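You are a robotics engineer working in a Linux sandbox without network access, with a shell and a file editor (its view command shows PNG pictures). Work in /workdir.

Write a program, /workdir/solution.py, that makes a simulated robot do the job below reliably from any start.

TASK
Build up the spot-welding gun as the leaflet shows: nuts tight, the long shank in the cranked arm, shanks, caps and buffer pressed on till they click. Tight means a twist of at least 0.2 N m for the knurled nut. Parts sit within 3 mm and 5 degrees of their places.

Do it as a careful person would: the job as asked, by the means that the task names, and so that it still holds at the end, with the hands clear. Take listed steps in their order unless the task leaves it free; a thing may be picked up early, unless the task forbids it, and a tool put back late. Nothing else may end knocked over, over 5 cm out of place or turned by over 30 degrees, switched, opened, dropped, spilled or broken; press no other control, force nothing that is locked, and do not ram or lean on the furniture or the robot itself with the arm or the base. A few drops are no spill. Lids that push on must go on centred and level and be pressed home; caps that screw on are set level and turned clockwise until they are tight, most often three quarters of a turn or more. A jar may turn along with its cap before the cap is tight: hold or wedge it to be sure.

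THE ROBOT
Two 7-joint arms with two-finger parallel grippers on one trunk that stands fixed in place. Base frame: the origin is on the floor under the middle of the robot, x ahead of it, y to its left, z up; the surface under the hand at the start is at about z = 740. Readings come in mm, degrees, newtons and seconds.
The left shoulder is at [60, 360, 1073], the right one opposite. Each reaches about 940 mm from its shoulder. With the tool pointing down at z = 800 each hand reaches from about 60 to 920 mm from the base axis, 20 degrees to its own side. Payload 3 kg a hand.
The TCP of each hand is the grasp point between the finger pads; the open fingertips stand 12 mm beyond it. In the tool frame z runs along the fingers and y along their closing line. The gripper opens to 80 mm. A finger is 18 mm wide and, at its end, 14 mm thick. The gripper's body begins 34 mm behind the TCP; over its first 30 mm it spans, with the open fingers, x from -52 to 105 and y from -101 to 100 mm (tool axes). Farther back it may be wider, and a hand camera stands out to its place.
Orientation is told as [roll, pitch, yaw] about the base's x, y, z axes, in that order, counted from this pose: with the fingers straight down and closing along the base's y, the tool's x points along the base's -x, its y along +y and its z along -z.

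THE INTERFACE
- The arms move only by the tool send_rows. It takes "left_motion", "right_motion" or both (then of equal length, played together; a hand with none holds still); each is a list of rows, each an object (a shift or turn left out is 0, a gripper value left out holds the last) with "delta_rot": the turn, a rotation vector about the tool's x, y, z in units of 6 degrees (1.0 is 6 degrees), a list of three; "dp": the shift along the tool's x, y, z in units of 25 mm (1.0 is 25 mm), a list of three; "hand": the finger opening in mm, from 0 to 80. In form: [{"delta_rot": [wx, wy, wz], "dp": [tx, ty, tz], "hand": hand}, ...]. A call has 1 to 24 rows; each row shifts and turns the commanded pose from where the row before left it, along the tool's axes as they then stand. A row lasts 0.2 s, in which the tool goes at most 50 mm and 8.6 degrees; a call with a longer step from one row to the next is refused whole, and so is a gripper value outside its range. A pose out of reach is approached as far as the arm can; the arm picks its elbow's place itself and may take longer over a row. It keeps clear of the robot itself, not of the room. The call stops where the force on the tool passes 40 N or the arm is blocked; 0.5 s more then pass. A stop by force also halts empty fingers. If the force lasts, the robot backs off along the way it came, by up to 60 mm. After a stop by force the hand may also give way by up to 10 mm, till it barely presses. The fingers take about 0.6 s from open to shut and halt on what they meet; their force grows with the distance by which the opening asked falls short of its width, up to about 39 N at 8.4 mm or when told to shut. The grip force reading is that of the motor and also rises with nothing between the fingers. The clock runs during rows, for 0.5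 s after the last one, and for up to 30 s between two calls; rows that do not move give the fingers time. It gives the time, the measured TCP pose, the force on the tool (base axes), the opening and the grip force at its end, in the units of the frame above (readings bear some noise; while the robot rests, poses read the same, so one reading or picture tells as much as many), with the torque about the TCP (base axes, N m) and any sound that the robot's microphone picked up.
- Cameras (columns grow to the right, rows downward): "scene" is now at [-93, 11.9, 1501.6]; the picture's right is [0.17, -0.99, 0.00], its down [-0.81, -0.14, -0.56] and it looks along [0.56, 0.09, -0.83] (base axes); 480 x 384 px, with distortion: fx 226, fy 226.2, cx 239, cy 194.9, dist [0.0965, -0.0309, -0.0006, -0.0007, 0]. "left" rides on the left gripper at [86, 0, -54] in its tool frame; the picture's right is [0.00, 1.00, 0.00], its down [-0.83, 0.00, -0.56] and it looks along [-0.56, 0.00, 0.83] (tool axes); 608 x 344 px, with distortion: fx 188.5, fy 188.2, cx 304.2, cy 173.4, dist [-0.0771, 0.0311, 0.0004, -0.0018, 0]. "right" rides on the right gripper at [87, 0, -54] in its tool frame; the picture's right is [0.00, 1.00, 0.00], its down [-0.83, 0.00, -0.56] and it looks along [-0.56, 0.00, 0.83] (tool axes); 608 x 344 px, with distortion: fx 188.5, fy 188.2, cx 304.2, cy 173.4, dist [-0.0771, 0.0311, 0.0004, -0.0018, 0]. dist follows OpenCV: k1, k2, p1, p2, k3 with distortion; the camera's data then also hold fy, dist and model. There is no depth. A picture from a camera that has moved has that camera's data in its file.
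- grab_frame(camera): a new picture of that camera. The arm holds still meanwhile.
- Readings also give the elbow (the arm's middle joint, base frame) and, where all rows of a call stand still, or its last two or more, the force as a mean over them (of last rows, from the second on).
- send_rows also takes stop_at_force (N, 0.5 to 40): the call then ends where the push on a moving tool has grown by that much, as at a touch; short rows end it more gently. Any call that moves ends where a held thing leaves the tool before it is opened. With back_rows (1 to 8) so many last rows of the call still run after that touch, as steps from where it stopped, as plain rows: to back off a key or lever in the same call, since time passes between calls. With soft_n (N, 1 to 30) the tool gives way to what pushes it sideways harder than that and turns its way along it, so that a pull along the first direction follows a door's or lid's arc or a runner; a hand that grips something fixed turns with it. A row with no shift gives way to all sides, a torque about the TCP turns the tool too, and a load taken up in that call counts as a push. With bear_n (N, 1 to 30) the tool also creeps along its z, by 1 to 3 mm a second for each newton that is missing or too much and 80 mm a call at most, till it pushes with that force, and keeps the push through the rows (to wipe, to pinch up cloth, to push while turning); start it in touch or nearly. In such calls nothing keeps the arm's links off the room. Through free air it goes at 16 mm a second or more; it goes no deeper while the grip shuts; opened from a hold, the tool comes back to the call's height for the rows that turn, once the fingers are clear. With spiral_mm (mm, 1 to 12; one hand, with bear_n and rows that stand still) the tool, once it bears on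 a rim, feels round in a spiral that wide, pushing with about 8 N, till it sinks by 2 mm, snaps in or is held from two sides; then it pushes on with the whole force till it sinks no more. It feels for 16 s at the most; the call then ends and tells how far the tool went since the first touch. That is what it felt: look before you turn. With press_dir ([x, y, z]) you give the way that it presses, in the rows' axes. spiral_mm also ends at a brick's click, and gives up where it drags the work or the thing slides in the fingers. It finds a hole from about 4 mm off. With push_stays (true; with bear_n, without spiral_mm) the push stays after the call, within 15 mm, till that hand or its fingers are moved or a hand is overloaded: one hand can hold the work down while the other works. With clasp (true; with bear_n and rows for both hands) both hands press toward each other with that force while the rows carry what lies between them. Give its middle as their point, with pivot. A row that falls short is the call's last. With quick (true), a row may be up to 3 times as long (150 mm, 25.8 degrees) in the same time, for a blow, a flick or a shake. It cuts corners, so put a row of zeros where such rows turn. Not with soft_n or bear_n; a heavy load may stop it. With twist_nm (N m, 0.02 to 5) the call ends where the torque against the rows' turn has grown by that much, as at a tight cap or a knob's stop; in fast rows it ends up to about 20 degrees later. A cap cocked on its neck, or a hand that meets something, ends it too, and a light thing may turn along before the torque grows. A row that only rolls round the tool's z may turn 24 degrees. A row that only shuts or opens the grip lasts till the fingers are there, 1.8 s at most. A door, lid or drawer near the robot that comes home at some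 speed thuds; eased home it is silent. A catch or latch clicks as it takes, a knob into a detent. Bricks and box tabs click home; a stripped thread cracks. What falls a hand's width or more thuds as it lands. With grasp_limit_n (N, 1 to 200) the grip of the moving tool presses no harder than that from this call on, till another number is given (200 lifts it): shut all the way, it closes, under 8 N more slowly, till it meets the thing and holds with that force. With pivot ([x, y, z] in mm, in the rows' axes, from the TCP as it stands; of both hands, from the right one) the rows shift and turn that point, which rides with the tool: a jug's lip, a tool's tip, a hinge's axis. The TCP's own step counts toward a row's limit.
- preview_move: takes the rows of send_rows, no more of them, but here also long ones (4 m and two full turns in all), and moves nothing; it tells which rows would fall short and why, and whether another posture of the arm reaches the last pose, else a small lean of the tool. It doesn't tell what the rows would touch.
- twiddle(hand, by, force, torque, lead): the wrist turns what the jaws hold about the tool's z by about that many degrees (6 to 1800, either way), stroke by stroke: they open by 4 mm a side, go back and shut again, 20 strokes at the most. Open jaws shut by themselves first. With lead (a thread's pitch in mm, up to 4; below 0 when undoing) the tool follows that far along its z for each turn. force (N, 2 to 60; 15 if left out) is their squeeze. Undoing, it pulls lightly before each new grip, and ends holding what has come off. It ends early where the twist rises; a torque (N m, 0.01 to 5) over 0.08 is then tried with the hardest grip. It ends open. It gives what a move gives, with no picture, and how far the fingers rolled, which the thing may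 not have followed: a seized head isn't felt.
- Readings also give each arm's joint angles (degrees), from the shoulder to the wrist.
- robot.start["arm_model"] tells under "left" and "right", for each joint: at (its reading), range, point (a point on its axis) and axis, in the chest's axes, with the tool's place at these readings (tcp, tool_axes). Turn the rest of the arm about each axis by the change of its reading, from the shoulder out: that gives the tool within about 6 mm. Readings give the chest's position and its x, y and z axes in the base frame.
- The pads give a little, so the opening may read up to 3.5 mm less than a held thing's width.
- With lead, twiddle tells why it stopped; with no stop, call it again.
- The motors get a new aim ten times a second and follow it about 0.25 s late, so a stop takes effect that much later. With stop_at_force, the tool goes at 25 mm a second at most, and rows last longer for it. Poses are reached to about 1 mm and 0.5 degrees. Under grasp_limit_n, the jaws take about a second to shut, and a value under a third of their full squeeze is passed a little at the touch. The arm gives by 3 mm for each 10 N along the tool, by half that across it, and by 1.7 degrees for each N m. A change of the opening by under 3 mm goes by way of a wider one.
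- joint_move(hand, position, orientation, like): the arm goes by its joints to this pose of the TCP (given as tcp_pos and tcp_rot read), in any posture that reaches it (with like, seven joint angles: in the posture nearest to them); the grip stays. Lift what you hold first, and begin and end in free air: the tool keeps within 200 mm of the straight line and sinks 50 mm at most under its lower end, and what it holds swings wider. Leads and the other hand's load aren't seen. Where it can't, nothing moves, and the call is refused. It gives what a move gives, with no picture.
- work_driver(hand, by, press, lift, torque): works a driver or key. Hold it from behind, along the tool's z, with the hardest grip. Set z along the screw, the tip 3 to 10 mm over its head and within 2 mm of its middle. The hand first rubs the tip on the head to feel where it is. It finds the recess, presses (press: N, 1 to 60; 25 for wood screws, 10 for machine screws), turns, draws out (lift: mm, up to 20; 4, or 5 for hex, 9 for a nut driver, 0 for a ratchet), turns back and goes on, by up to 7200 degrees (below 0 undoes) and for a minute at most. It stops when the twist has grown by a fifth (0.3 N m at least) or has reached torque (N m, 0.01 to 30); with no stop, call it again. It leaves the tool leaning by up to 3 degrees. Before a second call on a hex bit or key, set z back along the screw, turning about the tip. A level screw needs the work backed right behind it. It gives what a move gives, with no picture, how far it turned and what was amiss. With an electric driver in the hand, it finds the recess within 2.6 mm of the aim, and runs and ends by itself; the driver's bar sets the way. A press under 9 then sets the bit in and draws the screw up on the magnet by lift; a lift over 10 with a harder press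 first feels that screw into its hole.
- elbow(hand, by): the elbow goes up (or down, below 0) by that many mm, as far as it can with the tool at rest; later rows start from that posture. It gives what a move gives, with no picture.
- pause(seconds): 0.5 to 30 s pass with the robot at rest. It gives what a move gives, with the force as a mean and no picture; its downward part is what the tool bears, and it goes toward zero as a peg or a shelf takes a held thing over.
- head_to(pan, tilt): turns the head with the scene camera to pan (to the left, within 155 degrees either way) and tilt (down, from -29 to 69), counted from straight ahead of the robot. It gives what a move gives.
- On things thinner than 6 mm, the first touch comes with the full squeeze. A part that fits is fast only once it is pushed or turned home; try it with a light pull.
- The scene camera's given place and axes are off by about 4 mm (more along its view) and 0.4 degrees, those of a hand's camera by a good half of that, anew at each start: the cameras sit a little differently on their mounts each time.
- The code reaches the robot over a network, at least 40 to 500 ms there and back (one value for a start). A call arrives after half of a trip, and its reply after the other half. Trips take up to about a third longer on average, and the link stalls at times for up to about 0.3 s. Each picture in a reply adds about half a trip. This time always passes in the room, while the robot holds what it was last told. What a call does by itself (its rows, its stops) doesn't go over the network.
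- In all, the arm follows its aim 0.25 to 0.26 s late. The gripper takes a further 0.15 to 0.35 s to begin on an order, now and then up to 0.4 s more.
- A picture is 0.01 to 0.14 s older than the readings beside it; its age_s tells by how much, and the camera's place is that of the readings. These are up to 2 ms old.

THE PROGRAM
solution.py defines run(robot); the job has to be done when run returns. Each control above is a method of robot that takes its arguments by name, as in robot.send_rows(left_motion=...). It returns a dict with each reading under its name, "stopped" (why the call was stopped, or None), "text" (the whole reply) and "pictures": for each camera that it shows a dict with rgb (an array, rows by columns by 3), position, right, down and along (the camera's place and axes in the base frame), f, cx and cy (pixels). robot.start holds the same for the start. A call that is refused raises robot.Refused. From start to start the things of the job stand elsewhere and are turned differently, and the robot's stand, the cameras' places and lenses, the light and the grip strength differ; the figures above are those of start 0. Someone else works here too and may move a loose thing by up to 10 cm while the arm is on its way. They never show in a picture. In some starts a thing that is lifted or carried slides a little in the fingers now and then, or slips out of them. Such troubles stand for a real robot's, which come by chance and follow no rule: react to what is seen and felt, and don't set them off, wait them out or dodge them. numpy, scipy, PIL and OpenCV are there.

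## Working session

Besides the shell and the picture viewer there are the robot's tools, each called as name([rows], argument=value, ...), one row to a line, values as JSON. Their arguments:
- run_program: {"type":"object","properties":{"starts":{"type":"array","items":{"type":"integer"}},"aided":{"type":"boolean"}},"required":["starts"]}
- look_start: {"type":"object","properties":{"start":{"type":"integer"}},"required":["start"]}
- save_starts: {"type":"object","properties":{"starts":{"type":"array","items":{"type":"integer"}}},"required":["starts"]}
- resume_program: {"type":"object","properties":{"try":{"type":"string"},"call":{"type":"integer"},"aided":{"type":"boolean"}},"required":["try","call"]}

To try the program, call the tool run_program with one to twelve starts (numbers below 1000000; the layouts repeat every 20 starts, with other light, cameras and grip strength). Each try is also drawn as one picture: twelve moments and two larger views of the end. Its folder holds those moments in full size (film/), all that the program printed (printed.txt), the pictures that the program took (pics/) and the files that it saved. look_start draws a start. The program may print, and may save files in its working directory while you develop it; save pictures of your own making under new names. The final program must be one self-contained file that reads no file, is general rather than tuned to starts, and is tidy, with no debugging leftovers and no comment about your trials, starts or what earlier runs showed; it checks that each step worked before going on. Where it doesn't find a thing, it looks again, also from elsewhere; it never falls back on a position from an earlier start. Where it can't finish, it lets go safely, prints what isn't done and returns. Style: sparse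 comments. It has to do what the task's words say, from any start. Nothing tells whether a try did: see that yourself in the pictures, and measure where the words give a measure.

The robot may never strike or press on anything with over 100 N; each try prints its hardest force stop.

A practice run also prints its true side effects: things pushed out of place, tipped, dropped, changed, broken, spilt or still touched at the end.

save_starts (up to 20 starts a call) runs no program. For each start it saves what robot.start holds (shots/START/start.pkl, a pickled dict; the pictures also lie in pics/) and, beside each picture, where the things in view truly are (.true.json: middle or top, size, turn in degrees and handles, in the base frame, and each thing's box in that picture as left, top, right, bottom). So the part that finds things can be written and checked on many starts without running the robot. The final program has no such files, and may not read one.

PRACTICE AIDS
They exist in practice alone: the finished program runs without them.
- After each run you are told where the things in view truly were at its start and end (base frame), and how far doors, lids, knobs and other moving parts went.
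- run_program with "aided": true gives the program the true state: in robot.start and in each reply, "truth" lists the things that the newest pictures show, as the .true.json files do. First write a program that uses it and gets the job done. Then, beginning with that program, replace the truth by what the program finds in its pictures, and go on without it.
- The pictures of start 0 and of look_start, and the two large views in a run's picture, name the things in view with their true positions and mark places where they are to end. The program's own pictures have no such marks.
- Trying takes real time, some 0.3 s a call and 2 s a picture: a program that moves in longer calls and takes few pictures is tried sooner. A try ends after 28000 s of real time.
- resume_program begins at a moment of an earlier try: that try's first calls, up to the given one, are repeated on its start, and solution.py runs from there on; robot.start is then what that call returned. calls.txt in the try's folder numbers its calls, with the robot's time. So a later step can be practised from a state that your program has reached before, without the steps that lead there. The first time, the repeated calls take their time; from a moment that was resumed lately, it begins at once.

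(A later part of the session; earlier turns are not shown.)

```bash
cd /workdir && python lg.py 021 | cut -c1-200
```

```text
== 021_start88
SURVEY gun [645.5 190.3 739.8] missing ['cap'] cpu 18
STEP 0 straight arm t79.5 pic20
 !search straight arm [400.4 303.7 751.0]
 !review 3 last p24 forgot [] found ['straight arm [441.5 276.0 750.7] t0 <T[0.5 -0.0 -0.7] t0 y0>'] missing ['cap']
 !take failed
 !push failed calls 21 at [-0.0 -0.1 32.3] drop 0 misses [-0.9 0.8] [0.8 0.1] [] pitch 1
 !search straight arm [545.4 260.9 775.0]
 !review 3 last p30 forgot [] found ['straight arm [548.6 267.6 795.7] t16 <T[-1.6 1.4 6.3] t18 y-2>'] missing ['cap']
 choose 13.8 drag left [0.0 150.0] True straight arm [548.6 267.6 795.7] t16 <T[-1.6 1.4 6.3] t18 y-2> 0s
 !search straight arm [550.5 268.0 775.0]
 !review 3 last p34 forgot [] found ['straight arm [546.7 268.5 802.3] t18 <T[0.3 0.5 -0.3] t19 y-0>'] missing ['cap']
STEP 7 large bush t662.8 pic63
 choose 7.6 relay R-9/0 y-267 large bush [646.2 2.6 751.7] t73 <T[0.8 -0.6 -0.7] t73> 2s
 !set_down
 !search large bush [450.1 99.7 750.3]
 !review 3 last p68 forgot [] found ['large bush [448.5 100.8 752.0] t0 <T[1.5 -0.8 -0.0] t0>'] missing ['cap']
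STEP 10 side plate t853.2 pic82
 choose 7.3 drag left [-60.0 0.0] True side plate [473.7 233.5 745.6] t0 <T[1.3 -0.5 -0.6] t0 y-1> 1s
 !search side plate [415.8 233.8 745.6]
 !review 3 last p86 forgot [] found ['side plate [417.0 233.5 744.9] t0 <T[-0.0 -0.5 0.1] t0 y-0>'] missing ['cap']
STEP 16 short shank t1588.6 pic113
 choose 8.9 relay R2/0 y83 short shank [525.1 -55.9 756.4] t89 2s
 !set_down
 !search short shank [450.2 225.5 748.4]
 !review 3 last p118 forgot [] found ['short shank [458.9 229.9 748.0] t89 <T[0.1 0.1 -0.0] t90>'] missing ['cap']
STEP 19 cap t1801.8 pic128
 !search cap [579.4 -135.8 739.8]
 !review 3 last p131 forgot [] found ['cap [510.6 -199.4 756.2] t89'] missing []
 !reseat long shank 4:15.1 15:15.0 ['snap', 'pop', 'snap']
STEP 20 check
 !seen [140, 141] h0.7 q0.83  <T[0.5 0.7 1.4] t0>
END calls 1272 pics 141 sim 2004.1 real 2723 cpu 63 MB 277
== 021_start89
SURVEY gun [547.1 89.4 739.2] missing [] cpu 20
STEP 0 straight arm t78.7 pic20
 !set_down
 !search nut [375.3 -150.4 747.6]
 !review 3 last p25 forgot [] found ['nut [373.9 -149.3 747.1] t0 <T[-0.9 0.3 -0.1] t0>'] missing []
STEP 5 sleeve t509.6 pic45
 !push failed calls 17 at [1.3 0.7 32.1] drop 0 misses  [] pitch 17
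 !push failed calls 17 at [3.5 0.1 29.9] drop 0 misses  [] pitch 16
 !set_down
 !search sleeve [350.1 197.0 751.5]
 !review 3 last p53 forgot [] found ['sleeve [349.8 195.1 754.7] t0 <T[-0.8 -0.1 0.3] t0>'] missing []
 !seen [57, 58, 59] h0.4 q0.45  <T[-1.1 0.6 0.8] t0>
STEP 6 cranked arm t688.5 pic59
 !seen [64, 65, 66] h1.3 q0.79  <T[-3.0 -2.3 0.8] t0 y0>
STEP 7 large bush t757.7 pic66
 !push calls 29 at [-0.4 -0.2 22.1] drop 3 misses [0.2 -0.5] [-0.2 -0.2] [] pitch 0
 !shake
 !seen [] h0.0 q0.05  <T[-1.1 1.6 1.8] t0>
 !seen [73, 74] h1.2 q0.88  <T[-1.1 0.6 1.8] t1>
STEP 10 side plate t961.9 pic84
 choose 8.4 drag right [-63.6 63.6] True side plate [388.3 93.9 744.6] t0 <T[-1.3 1.1 0.4] t0 y-0> 1s
 !search side plate [327.5 153.8 744.6]
 !review 3 last p88 forgot [] found ['side plate [333.8 150.6 744.8] t0 <T[-0.8 0.4 0.2] t0 y0>'] missing []
STEP 16 short shank t1778.9 pic115
 choose 9.5 relay R0/0 y-265 short shank [451.0 -139.0 755.7] t89 1s
 !set_down
 !search short shank [350.2 0.9 748.2]
 !review 3 last p120 forgot [] found ['short shank [348.9 0.3 748.0] t89'] missing []
STEP 18 cap t1916.7 pic126
 !reseat short shank 4:15.8 15:15.0 rock9 ['snap', 'pop']
 !reseat short shank 4:15.6 15:15.1 rock9 ['snap', 'pop']
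 !reseat short shank 4:15.3 15:15.1 rock9 ['snap', 'pop']
 !reseat short shank 4:15.3 15:15.2 rock9 ['snap', 'pop']
STEP 19 cap t2326.6 pic134
 !reseat long shank 4:15.5 15:14.9 rock2 ['snap', 'pop', 'snap']
STEP 20 check
 !seen [142, 143] h0.6 q0.90  <T[-1.1 1.6 2.0] t0>
END calls 1588 pics 143 sim 2487.6 real 3608 cpu 51 MB 276
== 021_start90
SURVEY gun [646.8 239.5 740.4] missing [] cpu 19
STEP 0 straight arm t99.0 pic20
 !set_down
 !search nut [449.4 -150.3 747.5]
 !review 3 last p25 forgot [] found ['nut [448.7 -148.3 747.6] t0 <T[-0.7 0.3 -0.6] t0>'] missing []
 !search straight arm [428.8 389.8 751.3]
 !review 3 last p29 forgot [] found ['straight arm [407.5 462.8 750.5] t0 <T[-0.5 0.2 -0.5] t0 y-0>'] missing []
 !take failed
STEP 3 buffer t477.6 pic42
 choose 29.7 relay R44/0 y-240 buffer [399.1 -109.1 749.6] t180 <T[-1.1 0.1 -0.6] t0> 4s
 !set_down
 !search buffer [425.6 -150.7 751.2]
 !review 3 last p47 forgot [] found ['buffer [428.1 -147.8 749.1] t89 <T[-1.1 -0.2 -0.1] t90>'] missing []
 choose 8.8 relay L-31/0 y-119 buffer [428.1 -147.8 749.1] t89 <T[-1.1 -0.2 -0.1] t90> 2s
 !set_down
 !search buffer [424.8 149.7 752.1]
 !review 3 last p52 forgot [] found ['buffer [422.6 147.5 749.8] t0 <T[-0.6 0.5 -0.8] t0>'] missing []
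 !hold p55 1.17/0.59 [-0.1 0.2 -2.9] [-0.0 -0.3 -0.0]  <T[-0.7 0.6 -2.0] t1>
STEP 7 large bush t853.4 pic68
 choose 5.7 relay R0/0 y15 large bush [740.5 -124.4 752.4] t0 <T[-0.5 0.4 -0.4] t0> 2s
 !set_down
 !search large bush [424.8 150.3 752.6]
 !review 3 last p73 forgot [] found ['large bush [423.8 149.6 752.3] t0 <T[-0.8 0.4 -0.3] t0>'] missing []
STEP 10 side plate t1094.2 pic87
 choose 8.1 drag right [-60.0 0.0] True side plate [493.3 162.0 745.9] t0 <T[-0.3 -0.0 -0.9] t0 y0> 2s
 !search side plate [435.2 163.0 745.9]
 !review 3 last p91 forgot [] found ['side plate [434.3 162.5 745.5] t0 <T[-1.3 0.5 -0.5] t0 y0>'] missing []
STEP 13 shunt t1560.7 pic103
 choose 7.0 drag left [-17.2 41.6] True shunt [688.3 441.2 748.4] t0 <T[-0.3 -0.2 -1.4] t0 y0> 1s
 !search shunt [672.0 482.2 748.5]
 !review 3 last p107 forgot [] found ['shunt [676.6 474.7 747.7] t0 <T[-0.6 0.3 -0.7] t0 y-1>'] missing []
 !hold p111 0.78/0.66 [-5.3 -0.1 -0.7] [2.4 1.8 -5.8]  <T[-4.6 -0.1 7.7] t14 y-8>
 !not true [1.3 8.6 6.2]
 !set_down
 !search shunt [450.6 175.3 750.5]
 !review 3 last p114 forgot [] found ['shunt [446.1 172.7 748.1] t0 <T[-0.1 0.3 -1.1] t0 y-1>'] missing []
 !hold p118 1.00/0.71 [0.1 -0.1 -2.8] [-3.1 2.0 -0.4]  <T[-1.0 0.7 -2.1] t4 y0>
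STEP 15 nut t1936.2 pic123
 !seen [129, 130, 131] h1.6 q0.75  <T[-0.9 0.2 0.1] t0>
STEP 16 short shank t2146.3 pic131
 choose 10.3 relay R3/0 y89 short shank [548.0 -4.2 756.9] t89 2s
 !set_down
 !search short shank [450.9 275.6 748.9]
 !review 3 last p136 forgot [] found ['short shank [456.5 276.5 748.0] t89 <T[-0.5 0.5 -0.0] t90>'] missing []
STEP 19 cap t2425.5 pic147
 !reseat long shank 4:15.4 15:15.2 ['snap', 'pop', 'snap']
STEP 20 check
 !seen [155, 156] h1.1 q0.85  <T[-0.8 0.6 0.8] t0>
END calls 1412 pics 156 sim 2624.0 real 3419 cpu 64 MB 271
== 021_start91
SURVEY gun [496.0 140.3 739.3] missing [] cpu 18
STEP 2 nut t204.1 pic29
 !search nut [279.4 -28.1 747.3]
 !review 3 last p33 forgot [] found ['nut [290.3 -75.6 747.1] t0 <T[0.7 -0.4 -0.1] t0>'] missing []
 !take failed
 !hold p36 0.81/0.65 [-0.0 -0.2 2.7] [0.0 0.2 -0.0]  <T[-0.2 -0.3 -1.5] t0>
STEP 7 large bush t629.4 pic53
 !push calls 28 at [0.4 0.1 22.7] drop 3 misses [1.5 0.1] [1.7 -0.0] [] pitch 10
 !shake
 !seen [] h0.0 q0.05  <T[-0.0 -0.3 1.7] t0>
 !seen [61, 62] h1.0 q0.86  <T[-0.0 -0.3 1.7] t0>
STEP 13 shunt t1203.9 pic86
 !push calls 37 at [-1.3 -0.3 3.6] drop 0 misses [-0.5 0.2] [0.8 -0.4] [0.4 0.4] [-0.3 -0.2] [] pitch 0
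 !hold p90 0.65/0.71 [-4.9 -0.2 -0.1] [-3.4 3.2 5.7]  <T[2.2 3.9 11.1] t16 y5>
 !not true [-1.5 -8.2 0.1]
 !set_down
 !search shunt [299.8 25.4 750.3]
 !review 3 last p93 forgot [] found ['shunt [299.4 30.5 747.3] t0 <T[0.6 -0.5 -0.3] t0 y-0>'] missing []
STEP 14 nut t1355.0 pic98
 !seen [102, 103, 104] h1.1 q0.75  <T[0.0 -0.4 1.2] t0>
STEP 16 short shank t1699.2 pic110
 choose 8.8 relay R0/0 y89 short shank [379.3 -107.1 755.8] t89 1s
 !set_down
 !search short shank [299.6 1.0 748.2]
 !review 3 last p115 forgot [] found ['short shank [297.7 2.4 747.8] t89'] missing []
STEP 20 check
 !seen [133, 134] h1.0 q0.83  <T[-0.0 -0.3 1.9] t1>
END calls 1249 pics 134 sim 2016.3 real 2864 cpu 43 MB 277
== 021_start92
SURVEY gun [596.0 140.2 740.4] missing [] cpu 17
STEP 0 straight arm t80.7 pic20
 !search side plate [458.1 313.9 746.3]
 !review 3 last p24 forgot [] found ['side plate [485.7 353.4 745.4] t0 <T[-0.7 -0.4 -0.4] t0 y-0>'] missing []
 !take failed
STEP 7 large bush t594.0 pic53
 !push calls 29 at [-0.5 0.1 19.7] drop 3 misses [0.4 0.1] [-0.6 0.1] [] pitch 1
 !shake
 !seen [] h0.0 q0.05  <T[-0.0 -0.2 0.6] t0>
 !seen [60, 61] h0.9 q0.88  <T[-0.0 -0.2 0.6] t0>
STEP 13 shunt t1167.7 pic83
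 !push calls 18 at [-0.5 1.3 0.8] drop 0 misses [0.2 -0.2] [] pitch 1
STEP 16 short shank t1554.2 pic99
 choose 10.5 relay R2/0 y89 short shank [497.4 -103.4 756.8] t89 2s
 !set_down
 !search short shank [399.4 250.2 748.7]
 !review 3 last p104 forgot [] found ['short shank [410.8 250.2 748.2] t89 <T[-0.8 -0.2 -0.2] t90>'] missing []
STEP 20 check
 !seen [123, 124] h1.1 q0.84  <T[-0.0 -0.2 0.8] t0>
END calls 1159 pics 124 sim 1884.7 real 2474 cpu 41 MB 271
== 021_start93
SURVEY gun [646.9 90.6 739.6] missing [] cpu 17
STEP 0 straight arm t83.6 pic20
 !set_down
 !search clamp plate [450.2 -299.8 745.1]
 !review 3 last p25 forgot [] found ['clamp plate [448.8 -299.7 744.9] t0 <T[-0.8 -0.3 0.1] t0 y-0>'] missing []
STEP 6 cranked arm t549.5 pic49
 !seen [54, 55, 56] h-1.1 q0.32  <T[-4.8 -0.4 0.4] t1 y4>
STEP 7 large bush t622.1 pic56
 !push calls 27 at [-0.2 0.1 20.4] drop 3 misses [0.1 0.6] [0.1 0.1] [] pitch 0
 !shake
 !seen [] h0.0 q0.05  <T[-0.9 -0.6 1.4] t0>
 !seen [64, 65] h0.5 q0.86  <T[-0.9 -0.6 1.4] t0>
STEP 10 side plate t831.0 pic75
 choose 7.7 drag right [-60.0 0.0] True side plate [481.7 79.4 745.0] t0 <T[-0.7 -0.4 -0.0] t0 y-0> 1s
 !search side plate [421.7 80.5 745.0]
 !review 3 last p79 forgot [] found ['side plate [421.9 79.8 745.0] t0 <T[-0.9 -0.8 -0.0] t0 y-0>'] missing []
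STEP 12 nut t1074.1 pic87
 !travel failed left [638.4 15.7 866.3] [458.9 -181.4 840.0] None
 !bring failed gap 0.2
 !search nut [458.9 -181.4 775.0]
 !unwind left [39.6 39.6 15.8 98.2 -14.4 44.3 2.7]
 !review 3 last p92 forgot [] found ['nut [441.0 -187.9 747.1] t0 <T[-1.0 -0.1 -0.1] t0>'] missing []
STEP 13 shunt t1268.7 pic96
 !hold p99 1.50/0.75 [2.0 1.0 -1.9] [2.9 -1.1 1.9]  <T[-1.2 -0.7 -2.3] t1 y0>
STEP 16 short shank t1662.7 pic111
 choose 9.4 relay R1/0 y89 short shank [548.1 -153.7 756.1] t89 1s
 !set_down
 !search short shank [449.4 126.0 748.2]
 !review 3 last p116 forgot [] found ['short shank [453.1 128.0 748.0] t89'] missing []
STEP 18 cap t1820.2 pic123
 !reseat short shank 4:15.6 15:15.3 rock9 ['snap', 'pop']
STEP 19 cap t1975.8 pic128
 !push calls 15 at [0.7 0.2 2.7] drop 0 misses [-0.3 -0.1] [] pitch 18
 !not true [-0.1 1.0 7.3]
 !not true [-1.0 0.3 6.5]
 !set_down
 !search cap [451.1 24.4 748.1]
 !review 3 last p137 forgot [] found ['cap [450.9 25.4 747.9] t89'] missing []
 !reseat long shank 4:15.5 15:14.8 rock9 ['snap', 'pop']
 !reseat long shank 4:15.5* 15:15.2 ['snap', 'pop', 'snap']
STEP 20 check
 !seen [148, 149] h0.7 q0.87  <T[-0.9 0.5 1.6] t0>
END calls 1486 pics 149 sim 2333.8 real 3383 cpu 46 MB 272
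== 021_start94
SURVEY gun [496.2 188.7 739.9] missing [] cpu 18
STEP 7 large bush t691.3 pic49
 !push calls 31 at [0.1 0.7 3.5] drop 3 misses [0.4 1.0] [] pitch 0
STEP 12 nut t1162.5 pic72
 !seen [76, 77, 78] h0.7 q0.75  <T[-0.2 1.3 0.8] t0>
STEP 16 short shank t1816.3 pic93
 choose 8.9 relay R2/0 y89 short shank [397.6 -54.7 756.2] t89 1s
 !set_down
 !search short shank [300.3 100.4 748.6]
 !review 3 last p98 forgot [] found ['short shank [309.9 104.9 748.0] t86'] missing []
STEP 18 cap t2030.7 pic106
 !pinch failed 4:60.8 ^1.2 6:48.1 ['pop', 'snap']
 !search cap [434.7 363.4 775.0]
 !review 3 last p113 forgot [] found ['cap [427.0 361.9 747.9] t89'] missing []
 !not fast ['pop', 'snap']
 choose inf None None 1s
 !reseat short shank 4:15.9 15:15.2 ['pop', 'snap', 'snap', 'pop', 'snap']
STEP 19 cap t2286.4 pic117
 choose inf None None 1s
 !search cap [427.0 361.9 747.9]
 !review 3 last p120 forgot [] found ['cap [426.6 361.9 749.2] t95'] missing []
 choose inf None None 1s
 !search cap [426.6 361.9 749.2]
 !review 3 last p123 forgot [] found ['cap [427.3 361.0 748.0] t89'] missing []
 choose inf None None 1s
END calls 1182 pics 123 sim 2320.9 real 3095 cpu 47 MB 272
== 021_start95
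SURVEY gun [545.3 39.7 740.2] missing [] cpu 18
STEP 6 cranked arm t491.3 pic44
 !set_down
 !search side plate [349.8 75.0 746.0]
 !review 3 last p49 forgot [] found ['side plate [349.8 75.0 745.6] t0 <T[1.2 -0.0 -0.6] t0 y0>'] missing []
STEP 7 large bush t578.8 pic54
 !push calls 31 at [0.1 -0.0 19.0] drop 3 misses [0.6 -0.1] [0.5 -0.2] [] pitch 0
 !shake
 !seen [] h0.0 q0.05  <T[0.7 0.3 0.8] t0>
 !seen [61, 62] h0.9 q0.88  <T[0.7 0.3 0.8] t0>
STEP 13 shunt t1108.8 pic85
 !push calls 36 at [-2.0 -1.1 2.7] drop 0 misses [-0.4 -0.6] [-0.3 0.9] [1.1 0.1] [-0.2 -1.3] [] pitch 0
 !hold p89 0.89/0.72 [-0.7 -0.8 -7.4] [-9.8 -6.7 1.6]  <T[1.0 0.7 1.0] t13 y2>
 !not true [-2.2 -2.4 18.1]
 !set_down
 !search shunt [350.1 -0.4 751.9]
 !review 3 last p92 forgot [] found ['shunt [351.6 0.1 748.0] t0 <T[1.4 -0.1 -1.0] t0 y0>'] missing []
STEP 15 nut t1389.5 pic101
 !push failed calls 47 at [0.8 -2.0 21.3] drop 0 misses [-1.6 2.0] [-1.6 -0.3] [-1.4 -0.4] [-1.4 0.1] [-1.2 -0.3] [0.3 0.8] [0.5 -1.0] [0.8 0.8] [2.2 0.0] [] pitch 32
 !hold p106 0.62/0.48 [1.6 0.3 2.5] [0.0 -6.8 0.0]  <T[-2.3 -0.2 0.8] t56>
 !push failed calls 59 at [1.1 0.0 17.8] drop 0 misses [0.9 0.4] [0.8 0.6] [0.1 -0.3] [-0.9 -0.5] [0.6 1.3] [-0.6 1.0] [0.0 -1.0] [2.5 -1.1] [2.1 0.3] [] pitch 17
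 !set_down
 !search nut [349.5 100.2 750.0]
 !review 3 last p111 forgot [] found ['nut [347.8 99.4 747.3] t0 <T[3.2 1.6 2.7] t49>'] missing []
 !push failed calls 7 at [-0.4 -0.0 11.9] drop 0 misses  [] pitch 0
 !search nut [579.6 99.4 775.0]
 !review 3 last p117 forgot [] found ['nut [617.9 57.9 771.6] t49 <T[1.1 0.1 -1.6] t49>'] missing []
 choose 36.4 drag right [29.5 5.5] True nut [617.9 57.9 771.6] t49 <T[1.1 0.1 -1.6] t49> 3s
 !search nut [646.6 63.7 771.6]
 !review 3 last p121 forgot [] found ['nut [658.7 58.4 747.3] t180 <T[0.3 0.6 -0.3] t180>'] missing []
 choose inf None None 2s
 !search nut [658.7 58.4 747.3]
 !review 3 last p124 forgot [] found ['nut [658.7 58.6 747.5] t180 <T[0.3 0.4 -0.5] t180>'] missing []
 choose inf None None 2s
 !search nut [658.7 58.6 747.5]
 !review 3 last p127 forgot [] found ['nut [658.5 58.7 747.5] t180 <T[0.5 0.3 -0.5] t180>'] missing []
 choose inf None None 2s
END calls 1157 pics 127 sim 1733.1 real 2373 cpu 53 MB 272
== 021_start96
SURVEY gun [595.7 90.1 739.7] missing [] cpu 18
STEP 1 clamp plate t148.2 pic25
 !search clamp plate [703.3 446.6 744.9]
 !review 3 last p29 forgot [] found ['clamp plate [754.8 374.3 744.7] t0 <T[0.2 0.7 0.3] t0 y-1>'] missing []
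 !take failed
STEP 10 side plate t689.9 pic67
 choose 7.2 drag left [-42.4 42.4] True side plate [422.1 149.3 745.2] t0 <T[0.9 -0.3 -0.2] t0 y0> 1s
 !search side plate [380.4 191.4 745.2]
 !review 3 last p71 forgot [] found ['side plate [380.5 191.4 744.6] t0 <T[0.5 -0.4 0.4] t0 y0>'] missing []
STEP 11 nut t790.8 pic75
 !travel failed right [601.9 76.8 864.8] [736.0 -241.0 810.3] None
 !bring failed gap 0.0
 !search nut [736.0 -241.0 775.0]
 !review 3 last p80 forgot [] found ['nut [716.0 -209.3 747.1] t180 <T[1.0 0.3 -0.1] t180>'] missing []
 choose 32.6 relay R-31/0 y-255 nut [716.0 -209.3 747.1] t180 <T[1.0 0.3 -0.1] t180> 3s
 !set_down
 !search nut [399.6 22.9 753.2]
 !review 3 last p85 forgot [] found ['nut [389.3 38.3 747.1] t0 <T[0.7 -0.3 -0.1] t0>'] missing []
STEP 13 shunt t1135.8 pic93
 choose 6.9 drag left [31.8 31.8] True shunt [631.8 300.8 747.5] t0 <T[0.2 -0.8 -0.5] t0 y0> 1s
 !search shunt [642.3 309.6 747.4]
 !review 3 last p97 forgot [] found ['shunt [642.3 310.9 747.4] t0 <T[0.7 0.1 -0.4] t0 y-0>'] missing []
STEP 16 short shank t1521.7 pic113
 choose 9.4 relay R3/0 y89 short shank [506.3 -156.4 756.3] t89 <T[0.7 0.4 -0.3] t90> 2s
 !set_down
 !search short shank [400.9 125.2 749.0]
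 !review 3 last p118 forgot [] found ['short shank [406.3 127.5 747.0] t89 <T[-0.3 0.5 1.0] t90>'] missing []
STEP 20 check
 !seen [136, 137] h-0.2 q0.81  <T[0.4 -0.1 1.5] t1>
END calls 1222 pics 137 sim 1827.0 real 2568 cpu 54 MB 276
== 021_start97
SURVEY gun [546.6 139.4 740.0] missing [] cpu 18
STEP 2 nut t215.6 pic29
 !hold p32 0.38/0.71 [0.0 0.0 0.0] [0.0 0.0 0.0]  <T[-27.0 -26.0 -102.9] t25>
 !push failed calls 1 at [0.2 -0.8 25.6] drop 0 misses  [] pitch 0
 !search nut [447.8 145.6 775.0]
 !review 3 last p35 forgot [] found ['nut [409.1 113.0 747.4] t0 <T[-0.1 1.0 -0.4] t0>'] missing []
STEP 13 shunt t1179.1 pic82
 !hold p85 1.42/0.76 [2.0 0.6 -1.8] [2.1 -0.6 2.2]  <T[0.2 0.3 -1.9] t0 y0>
STEP 16 short shank t1567.1 pic97
 choose 9.6 relay R2/0 y-268 short shank [460.0 -109.3 756.4] t89 2s
 !set_down
 !search short shank [350.4 -1.0 748.8]
 !review 3 last p102 forgot [] found ['short shank [358.2 -4.3 748.0] t89'] missing []
STEP 19 cap t1784.9 pic112
 !reseat long shank 4:15.5 15:15.1 rock1 ['snap', 'pop', 'snap']
STEP 20 check
 !seen [120, 121] h1.4 q0.79  <T[-0.6 0.6 1.2] t0>
END calls 1244 pics 121 sim 1951.0 real 2681 cpu 42 MB 276
== 021_start98
SURVEY gun [596.8 139.4 740.0] missing [] cpu 18
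STEP 3 buffer t388.4 pic33
 !bring failed gap 16.5
 !set_down
 !search buffer [399.5 -150.5 749.0]
 !review 3 last p39 forgot [] found ['buffer [398.0 -150.7 749.2] t89 <T[0.0 -0.3 -0.2] t87>'] missing []
 choose 11.4 relay R39/0 y29 buffer [398.0 -150.7 749.2] t89 <T[0.0 -0.3 -0.2] t87> 2s
 !set_down
 !search buffer [399.3 275.1 752.0]
 !review 3 last p44 forgot [] found ['buffer [396.7 273.3 749.8] t0 <T[-0.7 0.7 -0.8] t0>'] missing []
STEP 7 large bush t711.9 pic60
 !push calls 30 at [-0.1 -0.1 19.3] drop 3 misses [0.3 -0.3] [0.1 -0.4] [] pitch 0
 !shake
 !seen [] h0.0 q0.05  <T[-0.8 0.6 1.0] t0>
 !seen [67, 68] h1.2 q0.89  <T[-0.8 0.6 1.0] t0>
STEP 10 side plate t925.8 pic78
 choose 7.2 drag left [-55.4 23.0] True side plate [422.0 170.3 745.7] t0 <T[-1.0 0.7 -0.7] t0 y0> 1s
 !search side plate [366.2 193.6 745.7]
 !review 3 last p82 forgot [] found ['side plate [368.7 192.6 745.3] t0 <T[-0.7 0.4 -0.3] t0 y0>'] missing []
STEP 13 shunt t1367.6 pic94
 !hold p98 0.54/0.72 [-5.2 -0.2 2.9] [2.0 2.2 6.1]  <T[1.7 4.1 12.0] t14 y6>
 !not true [-2.3 -9.6 -3.2]
 !set_down
 !search shunt [399.3 0.2 746.5]
 !review 3 last p101 forgot [] found ['shunt [396.9 6.0 748.0] t0 <T[-0.9 1.0 -1.0] t0 y0>'] missing []
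STEP 16 short shank t1866.1 pic116
 choose 10.4 relay R2/0 y89 short shank [498.0 -104.2 756.4] t89 1s
 !set_down
 !search short shank [399.2 249.9 750.9]
 !review 3 last p121 forgot [] found ['short shank [407.4 249.5 748.0] t89 <T[-1.4 0.5 -0.0] t90>'] missing []
STEP 18 cap t2008.7 pic127
 !reseat short shank 4:15.8 15:15.2 rock9 ['snap', 'pop']
STEP 19 cap t2159.3 pic132
 !reseat long shank 4:15.5 15:15.1 rock1 ['snap', 'pop', 'snap']
STEP 20 check
 !seen [141, 142] h0.2 q0.81  <T[-0.8 0.7 1.2] t0>
END calls 1388 pics 142 sim 2363.1 real 3184 cpu 54 MB 276
== 021_start99
SURVEY gun [645.6 89.4 739.9] missing [] cpu 16
STEP 0 straight arm t84.5 pic20
 !set_down
 !search clamp plate [451.8 -175.2 745.4]
 !review 3 last p25 forgot [] found ['clamp plate [451.9 -173.8 745.1] t0 <T[0.1 -0.2 -0.1] t0 y0>'] missing []
STEP 10 side plate t821.7 pic68
 choose 7.4 drag left [-55.4 23.0] True side plate [473.6 101.5 745.4] t0 <T[0.4 0.5 -0.4] t0 y0> 1s
 !search side plate [419.2 124.2 745.4]
 !review 3 last p72 forgot [] found ['side plate [418.6 124.7 745.1] t0 <T[0.4 1.3 -0.1] t0 y0>'] missing []
STEP 16 short shank t1634.7 pic99
 choose 10.0 relay L6/0 y-97 short shank [550.3 -131.0 756.3] t89 2s
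 !set_down
 !search short shank [450.3 225.3 748.9]
 !review 3 last p104 forgot [] found ['short shank [451.0 225.1 748.1] t89'] missing []
 !push failed calls 8 at [-0.3 -0.4 12.2] drop 0 misses  [] pitch 0
STEP 18 cap t1819.9 pic112
 !reseat short shank 4:15.8 15:15.1 rock9 ['snap', 'pop']
STEP 19 cap t1979.2 pic117
 !reseat long shank 4:15.6 15:14.8 rock1 ['snap', 'pop', 'snap']
STEP 20 check
 !seen [126, 127] h1.4 q0.84  <T[0.4 0.5 1.3] t0>
END calls 1309 pics 127 sim 2172.7 real 2979 cpu 44 MB 271
```

```bash
cd /workdir && cat dev.py y2.py y4.py; cat hook.py | head -150
```

```text
import glob as _g,pickle,json,sys,time
for _f in sorted(_g.glob('/workdir/src/[a-y]_*.py')): exec(compile(open(_f).read(),_f,'exec'))
from tl import load,save,sheet,zoom,gam,pk,grid
np.set_printoptions(precision=2,suppress=True,linewidth=170)
def overlay(view,items,s=4,box=None,others=(),g=0.7,pad=14):
    pts=[]
    for shape,T in items:
        idx=seen_edges(view,shape,T,others,5000); pts.append(view.project(apply(T,shape.P[idx])))
    allp=np.vstack(pts)
    if box is None:
        if not len(allp): return np.zeros((10,10,3),np.uint8)
        box=np.r_[np.maximum(allp.min(0)-pad,0),np.minimum(allp.max(0)+pad,view.size)].astype(int)
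    im=gam(zoom(np.clip(view.img,0,255).astype(np.uint8),s,list(box)),g)
    for k,uv in enumerate(pts):
        for p in (uv-box[:2]+.5)*s-.5: cv2.circle(im,(int(p[0]*8),int(p[1]*8)),8,[(0,255,0),(0,255,255),(255,0,255),(255,255,0)][k%4],-1,cv2.LINE_AA,3)
    return im
def lastrun(): return sorted(_g.glob('/workdir/runs/0*'))[-1].split('/')[-1]
def kept(run,i):
    tag,d,gap,items=pk(run,i); v=View.__new__(View); v.__dict__.update(d); v.img=v.img.astype(np.float32)
    v.masks=[(hand_shape(round(gap)+1),v.tool)]; return tag,v,items
def show(run,ids=None,cols=4,s=3,box=(224,130,384,290),name='v/a.png'):
    ids=ids or range(1,1+len(_g.glob(f'/workdir/runs/{run}/p[0-9]*.pkl'))); ims=[];lab=[]
    for i in ids:
        tag,v,items=kept(run,i); ims.append(overlay(v,[(SHAPES[n],T) for n,T in items],s,np.array(box))); lab.append(f'{i} {tag}')
    sheet(ims,cols,name,lab)
class FakeArm:
    def __init__(s,n): s.name=n; s.mount=np.eye(4); s.bias=np.zeros(3); s.balance=None
def rec(run,i,raw=False):
    d=pickle.load(open(f'/workdir/runs/{run}/p{i:03d}.pkl','rb')); pic=dict(d['pic']); pic['rgb']=cv2.imdecode(pic['rgb'],1)
    pic['position']=np.array(pic['position'])+d['bias']
    v=View(pic,d['mount']); v.tool=d['tool']; v.gap=d['gap']; v.masks=[(hand_shape(round(d['gap'])+1),v.tool)]; v.hand=d['arm']; v.balance=d['balance']; v.number=i
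    return v
def npics(run): return len(_g.glob(f'/workdir/runs/{run}/p[0-9]*.pkl'))
def restore(run,i):
    "the bench as the program knew it at picture i (0: after the survey)"
    d=pickle.load(open(f'/workdir/runs/{run}/survey.pkl','rb')) if not i else pickle.load(open(f'/workdir/runs/{run}/p{i:03d}.pkl','rb'))['bench']
    b=Bench(d['gun'],d['tray'],d['leaflet']); b.outline=Solid(d['outline'],edges=False); b.parts=[]; b.load=d.get('load')
    for n,T,_,f in d['parts']:
        p=Part(n,T); b.parts.append(p)
        if f: p.step=min((s for s in STEPS if s.name==n),key=lambda s:norm((b.gun@({'gun':np.eye(4),'straight arm':STEPS[0].seat,'cranked arm':STEPS[6].seat}[s.host])@s.seat-T)[:3,3]))
    return b
def shots(run,ids,s=3,cols=4,box=None,name='v/a.png',g=0.7,size=(160,140),plain=False):
    "crops with the poses that the program fitted"
    I=pickle.load(open(f'/workdir/runs/{run}/items.pkl','rb')); ims=[]
    for i in ids:
        v=rec(run,i); it=I.get(i,[])[-2:]
        if it: v.T=it[-1][2]
        c=v.project(apply(it[-1][1],SHAPES[it[-1][0]].centre)) if it else v.size/2
        lo=np.clip(c-np.array(size)/2,0,v.size-size).astype(int); bx=np.array(box) if box else np.r_[lo,lo+size]
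        ims.append(overlay(v,[(SHAPES[n],T) for n,T,_ in it],s,bx,g=g) if it and not plain else gam(zoom(np.clip(v.img,0,255).astype(np.uint8),s,list(bx)),g))
    sheet(ims,cols,name,[str(i) for i in ids])
from dev import *
run='019_start71'
b=restore(run,0)
A=pickle.load(open(f'runs/{run}/survey.pkl','rb'))['arms']
def svs(run):
    A=pickle.load(open(f'runs/{run}/survey.pkl','rb'))['arms']; out=[]
    for i in range(1,21):
        d=pickle.load(open(f'runs/{run}/p{i:03d}.pkl','rb'))
        if d['bench'] is not None: break
        pic=dict(d['pic']); pic['rgb']=cv2.imdecode(pic['rgb'],1); m,bias,bal=A[d['arm']]
        pic['position']=np.array(pic['position'])+bias
        v=View(pic,m); v.tool=shift(bias-d['bias'])@d['tool']; v.masks=[(hand_shape(round(d['gap'])+1),v.tool)]; v.balance=bal; v.number=i; out.append(v)
    return out
if __name__=='__main__':
    views=svs(run)
    for v in views: v.expect(b.things())
    T=at(311,253,BENCH_LEVEL,85)
    near=nearest_views(views,T[:3,3],4)
    T,q=refined(near,'clamp plate',T,3); print(T[:3,3],q,edge_score(near,SHAPES['clamp plate'],T),paint_scorer(near,SHAPES['clamp plate'],T,8)(T))
    P=apply(T,np.array([(x,y,10) for x in(-28,-12,12,28) for y in(-8,8)]))
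    for v in views:
        if v.sees(P).all():
            c=v.sample(v.project(P)).mean(0); r,g,bb=np.log((c+4)/(v.balance+4)); 
            print(v.number,c,'light %.2f u %.2f v %.2f'%((r+g+bb)/3,r-g-.14,g-bb-.135),v.sample(v.project(P),paint_maps(v,['black','steel'])).mean(0))
    vol=Volume(views,['black'],b.outline,b.gun[:3,3],800,48)
    for T in candidates(vol,'clamp plate',(0,),3): print(T[:3,3],heading(T[:3,0]))
from y2 import *
import glob
runs=sorted(r.split('/')[-1] for r in glob.glob('runs/01[5-9]_*'))[int(sys.argv[1])::2]
for run in runs:
    try: b=restore(run,0)
    except Exception as e: print(run,e); continue
    old=b.parts; b.parts=[]; views=svs(run); t=time.time()
    parts=identify(b,views,KIT,b.gun[:3,3],800)
    miss=list((collections.Counter(KIT)-collections.Counter(p.name for p in parts)).elements())
    ch=[(p.name,p.centre.round(),round(p.pose[2,2],1)) for p in parts if not any(o.name==p.name and norm(o.centre-p.centre)<1.5 and abs(abs(o.pose[2,2]-p.pose[2,2]))<.1 for o in old)]
    print(run,'missing',miss,'changed',ch,'%.0fs'%(time.time()-t),flush=True)

import pickle,time,traceback,sys
np.set_printoptions(precision=1,suppress=True,linewidth=170)
LOG=open('log.txt','w'); T0=time.time(); SP=[None]; ITEMS={}; QUIET=[0]
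def log(*a): print(*a,file=LOG,flush=True)
def r1(v): return str(np.round(np.asarray(v,float),1).tolist()).replace(', ',' ')
class Spy:
    def __init__(s,r): s.r=r; s.start=r.start; s.Refused=r.Refused; s.n=0; s.pics=0; s.clock=0; SP[0]=s
    def __getattr__(s,name):
        def f(**k):
            if s.clock>LIMIT[0]: raise TooLong()
            o=getattr(s.r,name)(**k); s.n+=1
            if name!='grab_frame':
                h=k.get('hand') or ('left' if 'left_motion' in k else 'right'); s.clock=o['clock']
                extra={a:str(b)[:200] for a,b in o.items() if not a.startswith(('left','right','chest','head','text','pictures','clock','stops so','truth','stopped in','arm_model')) and b}
                extra.update({a:str(b)[:200] for a,b in o.items() if a.startswith(('the left','the right')) and b})
                log(f"    [{s.n}] {h[0]} {name if name!='send_rows' else len(k[h+'_motion'])} {({a:b for a,b in k.items() if 'motion' not in a and a not in('hand','press_dir')}) or ''} t{o['clock']} {o[h+'_tcp_pos']} r{o[h+'_tcp_rot']} F{o[h+'_force']} M{o[h+'_moment']} gap {o[h+'_finger_gap']} gf {o[h+'_gripper_force']} q{[round(q) for q in o[h+'_joint angles']]} {extra or ''}".replace(', ',' '))
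            else: s.last=o['pictures'][k['camera']]; s.truth=o.get('truth') or []; s.truth=s.truth.get('things',[]) if isinstance(s.truth,dict) else s.truth
            if name=='grab_frame' and k['camera']=='scene': pickle.dump(s.last,open(f'scene{s.n}.pkl','wb'))
            return o
        return f
_look=Arm.look
def look(self):
    v=_look(self); r=self.robot; r.pics+=1; v.number=r.pics; log(f'    [{r.n}] pic {r.pics} {self.name}')
    pic=dict(r.last); pic['rgb']=cv2.imencode('.jpg',np.asarray(pic['rgb'],np.uint8),[1,97,cv2.IMWRITE_JPEG_SAMPLING_FACTOR,cv2.IMWRITE_JPEG_SAMPLING_FACTOR_444])[1]
    b=ST[0].bench
    pickle.dump(dict(truth=r.truth,pic=pic,arm=self.name,tool=v.tool,gap=self.gap,mount=self.mount,bias=self.bias.copy(),balance=self.balance,bench=state(ST[0]) if b.outline else None),open(f'p{r.pics:03d}.pkl','wb'))
    return v
Arm.look=look
ST=[None]
def state(st): return dict(gun=st.bench.gun,tray=st.bench.tray,leaflet=st.bench.leaflet,outline=st.bench.outline.points,parts=[(p.name,p.pose,0,p.step is not None) for p in st.bench.parts],arms={a.name:(a.mount,a.bias,a.balance) for a in st.arms},load={a.name:(a.load.part.name,a.load.held) for a in st.arms if a.load})
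def wrap_(owner,name,before=None,after=None,quiet=False):
    f=getattr(owner,name) if owner else globals()[name]
    def g(*a,**k):
        c=before(*a,**k) if before else None
        QUIET[0]+=quiet
        try: o=f(*a,**k)
        finally: QUIET[0]-=quiet
        if after: after(o,c,*a,**k)
        return o
    if owner: setattr(owner,name,g)
    else: globals()[name]=g
def desc(g): return '%s%d/%d y%d'%(g.arm.name[0].upper(),np.degrees(np.arcsin(g.tool[2,0])),np.degrees(np.arcsin(g.tool[2,1])),heading(g.tool[:3,1])-90)
def tru(name,T):
    c=apply(T,SHAPES[name].centre); w=name.split()
    ts=[t for t in getattr(SP[0],'truth',[]) if 'centre' in t and all(x in t['name'].split() for x in w)]
    if not ts: return ''
    t=min(ts,key=lambda t:norm(t['centre']-c)); return ' <T%s t%d%s>'%(r1(t['centre']-c),t.get('tilt',0),'' if name in ROUND else ' y%.0f'%wrap(t['yaw']-heading(T[:3,0]),180))
def pd(p): return '%s %s t%d'%(p.name,r1(p.centre),angle_between(p.pose[:3,2],Z))+tru(p.name,p.pose)
def keep(views,name,T):
    for v in views: ITEMS.setdefault(v.number,[]).append((name,T,v.T))
    pickle.dump(ITEMS,open('items.pkl','wb'))
def _sv(o,c,st): pickle.dump(state(st),open('survey.pkl','wb')); log('SURVEY gun',r1(st.bench.gun[:3,3]),'missing',st.missing(),'cpu',round(time.process_time()))
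wrap_(Station,'survey',lambda st:ST.__setitem__(0,st),_sv,True)
wrap_(None,'build',lambda st,s:log(f'STEP {[x is s for x in STEPS].index(True)} {s.name} t{SP[0].clock} pic{SP[0].pics}'))
wrap_(None,'choose',lambda *a:time.process_time(),lambda o,c,*a:a[2] and log(' choose %.1f'%o[0],o[1] and o[1][0],o[1] and (desc(o[1][1])+' '+pd(o[1][1].part) if o[1][0]!='drag' else '%s %s %s '%(o[1][2].name,r1(o[1][4][:2]),o[1][5])+pd(o[1][1])),'%.0fs'%(time.process_time()-c)))
def _rf(o,c,views,name,T,doubt):
    if not QUIET[0]: keep(views,name,o[0]); log('  %s p%d q%.2f off'%(sys._getframe(2).f_code.co_name,views[0].number,o[1]),r1(apply(o[0],SHAPES[name].centre)-apply(T,SHAPES[name].centre)),'%.1f'%rotvec(o[0]@inv(T))[2],tru(name,o[0]))
wrap_(None,'refined',None,_rf)
wrap_(Station,'review',lambda st,*a:list(st.bench.parts),lambda o,c,st,views,*a:log(' !review',len(views),'last p%d'%(views[-1].number if views else 0),'forgot',[pd(p) for p in c if p not in st.bench.parts],'found',[pd(p) for p in st.bench.parts if p not in c],'missing',st.missing()),True)
wrap_(Station,'search',lambda st,n,p:log(' !search',n,r1(p)))
wrap_(Station,'travel',None,lambda o,c,st,a,g,*x:o or log(' !travel failed',a.name,r1(g[:3,3]),r1(a.pose[:3,3]),a.reply['stopped']))
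def _rg(o,c,st,vs,name):
    if name!='gun' and vs:
        v=vs[-1]; hp=st.bench.fitted(name).pose; h=inv(st.bench.gun)@hp; keep([v],name,hp)
        log('  register p%d'%v.number,'host %s %.1f'%(r1(h[:3,3]),heading(h[:3,0])),tru(name,hp))
wrap_(Station,'register',None,_rg)
wrap_(Station,'unwind',lambda st,a:log(' !unwind',a.name,r1(a.joints)))
def _ch(o,c,st,v,g):
    d=inv(c)@g.held; keep([v],g.part.name,v.tool@g.held); m=norm(apply(g.held,g.part.shape.centre)-apply(c,g.part.shape.centre))
    log(' !hold' if o<.45 or m>2.5 else '  hold','p%d'%v.number,'%.2f/%.2f'%(o,g.quality),r1(apply(g.held,g.part.shape.centre)-apply(c,g.part.shape.centre)),r1(rotvec(g.held@inv(c))),tru(g.part.name,v.tool@g.held))
wrap_(None,'check_hold',lambda st,v,g:g.held,_ch)
wrap_(None,'take',None,lambda o,c,st,g:log('  take gap %.1f/%.1f q%.2f'%(g.arm.gap,g.width,g.quality),tru(g.part.name,g.part.pose)) if o else log(' !take failed'))
wrap_(None,'bring',None,lambda o,c,st,a,s:o[0] is None and log(' !bring failed gap',a.gap))
def _po(o,c,a,s,pose,drop,firm,lift):
    e=(inv(pose)@a.pose@a.load.held)[:3,3]
    log('  push' if o and not PECK else ' !push' if o else ' !push failed','calls',SP[0].n-c,'at',r1(e),'drop',drop,'misses',' '.join(PECK),a.sounds,'pitch %.0f'%angle_between(a.pose[:3,2],-Z)); PECK.clear(); POSE[0]=None
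PECK=[]; POSE=[None]
def _pb(a,s,pose,*x): POSE[0]=pose; return SP[0].n
wrap_(None,'push_on',_pb,_po)
wrap_(None,'next_spot',None,lambda o,c,centre,m:PECK.append(r1(m[-1])))
def _in(o,c,a,*offs):
    if POSE[0] is not None and a.load: log('    . at',r1((inv(POSE[0])@a.pose@a.load.held)[:3,3]),'F',r1(o@POSE[0][:3,:3]),a.sounds or '')
REST=[0]
wrap_(Arm,'inch',None,_in)
def _hs(o,c,views,shape,seat,top):
    name=next(n for n in SHAPES if SHAPES[n] is shape)
    if not QUIET[0]: keep(views,name,o[1]); log('  seen' if len(views)==1 else ' !seen',[v.number for v in views],'h%.1f q%.2f'%((inv(seat)@o[1])[2,3],o[0]),tru(name,seat))
wrap_(None,'height_seen',None,_hs)
wrap_(None,'lies_true',lambda *a:SP[0].n,lambda o,c,st,a,s,p:log(' !not true' if not o else '  true',r1((inv(st.bench.seat(s))@a.load.part.pose)[:3,3])) if not o or swings_away(s) else 0)
wrap_(None,'press_down',None,lambda o,c,st,p,f:log(' !press',p.name,st.sounds))
GAPS=[]
wrap_(Arm,'squeeze',None,lambda o,c,a,f,*x:GAPS.append('%d:%.1f%s'%(f,a.gap,a.reply.get('heard') and '*' or '')))
wrap_(None,'pinch',lambda *a:GAPS.clear(),lambda o,c,st,p,s:log('  pinch' if o else ' !pinch failed',' '.join(GAPS),st.sounds))
wrap_(None,'lift_tip',None,lambda o,c,a,s,b,h:GAPS.append('^%.1f%s'%(h,a.reply.get('heard') and '*' or '')))
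wrap_(None,'hub_seat',None,lambda o,c,st,v:log('  hub p%d'%v.number,r1((inv(o)@st.bench.fitted('cranked arm').pose)[:2,3]),'%.1f'%heading((inv(o)@st.bench.fitted('cranked arm').pose)[:3,0])))
wrap_(None,'shake_in',lambda *a:log(' !shake'))
wrap_(None,'rock',lambda *a:SP[0].n,lambda o,c,a,s:GAPS.append('rock%d'%(SP[0].n-c)))
wrap_(None,'weighs_too_much',None,lambda o,c,a:o and log(' !heavy',a.force))
LIMIT=[3000]
class TooLong(Exception): pass
wrap_(None,'slide',None,lambda o,c,a,m,p:log('  slid',r1(o),'of',r1(m)))
wrap_(None,'true_up',lambda st:log('STEP 20 check'),lambda o,c,st:log('  pin',r1((inv(st.bench.gun)@st.bench.fitted('pin').pose)[:3,3]-(8,62,32.8)),tru('pin',st.bench.fitted('pin').pose)))
wrap_(Arm,'raise_elbow',lambda a:log('  elbow sag %.0f'%a.elbow_sag))
wrap_(None,'swing_crank',lambda st,*a:SP[0].n,lambda o,c,st,*a:log('  swing calls',SP[0].n-c))
wrap_(None,'reseat',lambda *a:GAPS.clear(),lambda o,c,st,p:log(' !reseat',p.name,' '.join(GAPS),st.sounds))
wrap_(None,'make_fast',None,lambda o,c,st,a,p,s:log('  fast' if o else ' !not fast',st.sounds))
TURN=[]
def _rt(o,c,a,yaw,pace=23,**k):
    if k: TURN.append('%d%s'%(c-a.polar(a.pose)[2],('' if o else '*')+('' if pace>3 else '#%.2f'%a.reply[a.name+'_moment'][2])))
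wrap_(None,'roll_to',lambda a,*x,**k:a.polar(a.aim)[2],_rt)
wrap_(None,'tighten',lambda *a:TURN.clear(),lambda o,c,*a:log('  tighten' if o else ' !tighten failed',o and o.name,sum(int(t.split('*')[0].split('#')[0]) for t in TURN),' '.join(TURN[-4:]),len(TURN)))
wrap_(None,'set_down',lambda *a:log(' !set_down'))
_run=run
def run(robot):
    r=Spy(robot)
    try: _run(r)
    except TooLong: log(' !TOO LONG'); print('too long')
    except Exception: log(traceback.format_exc()); print(traceback.format_exc()[-600:])
    log(*s)
```

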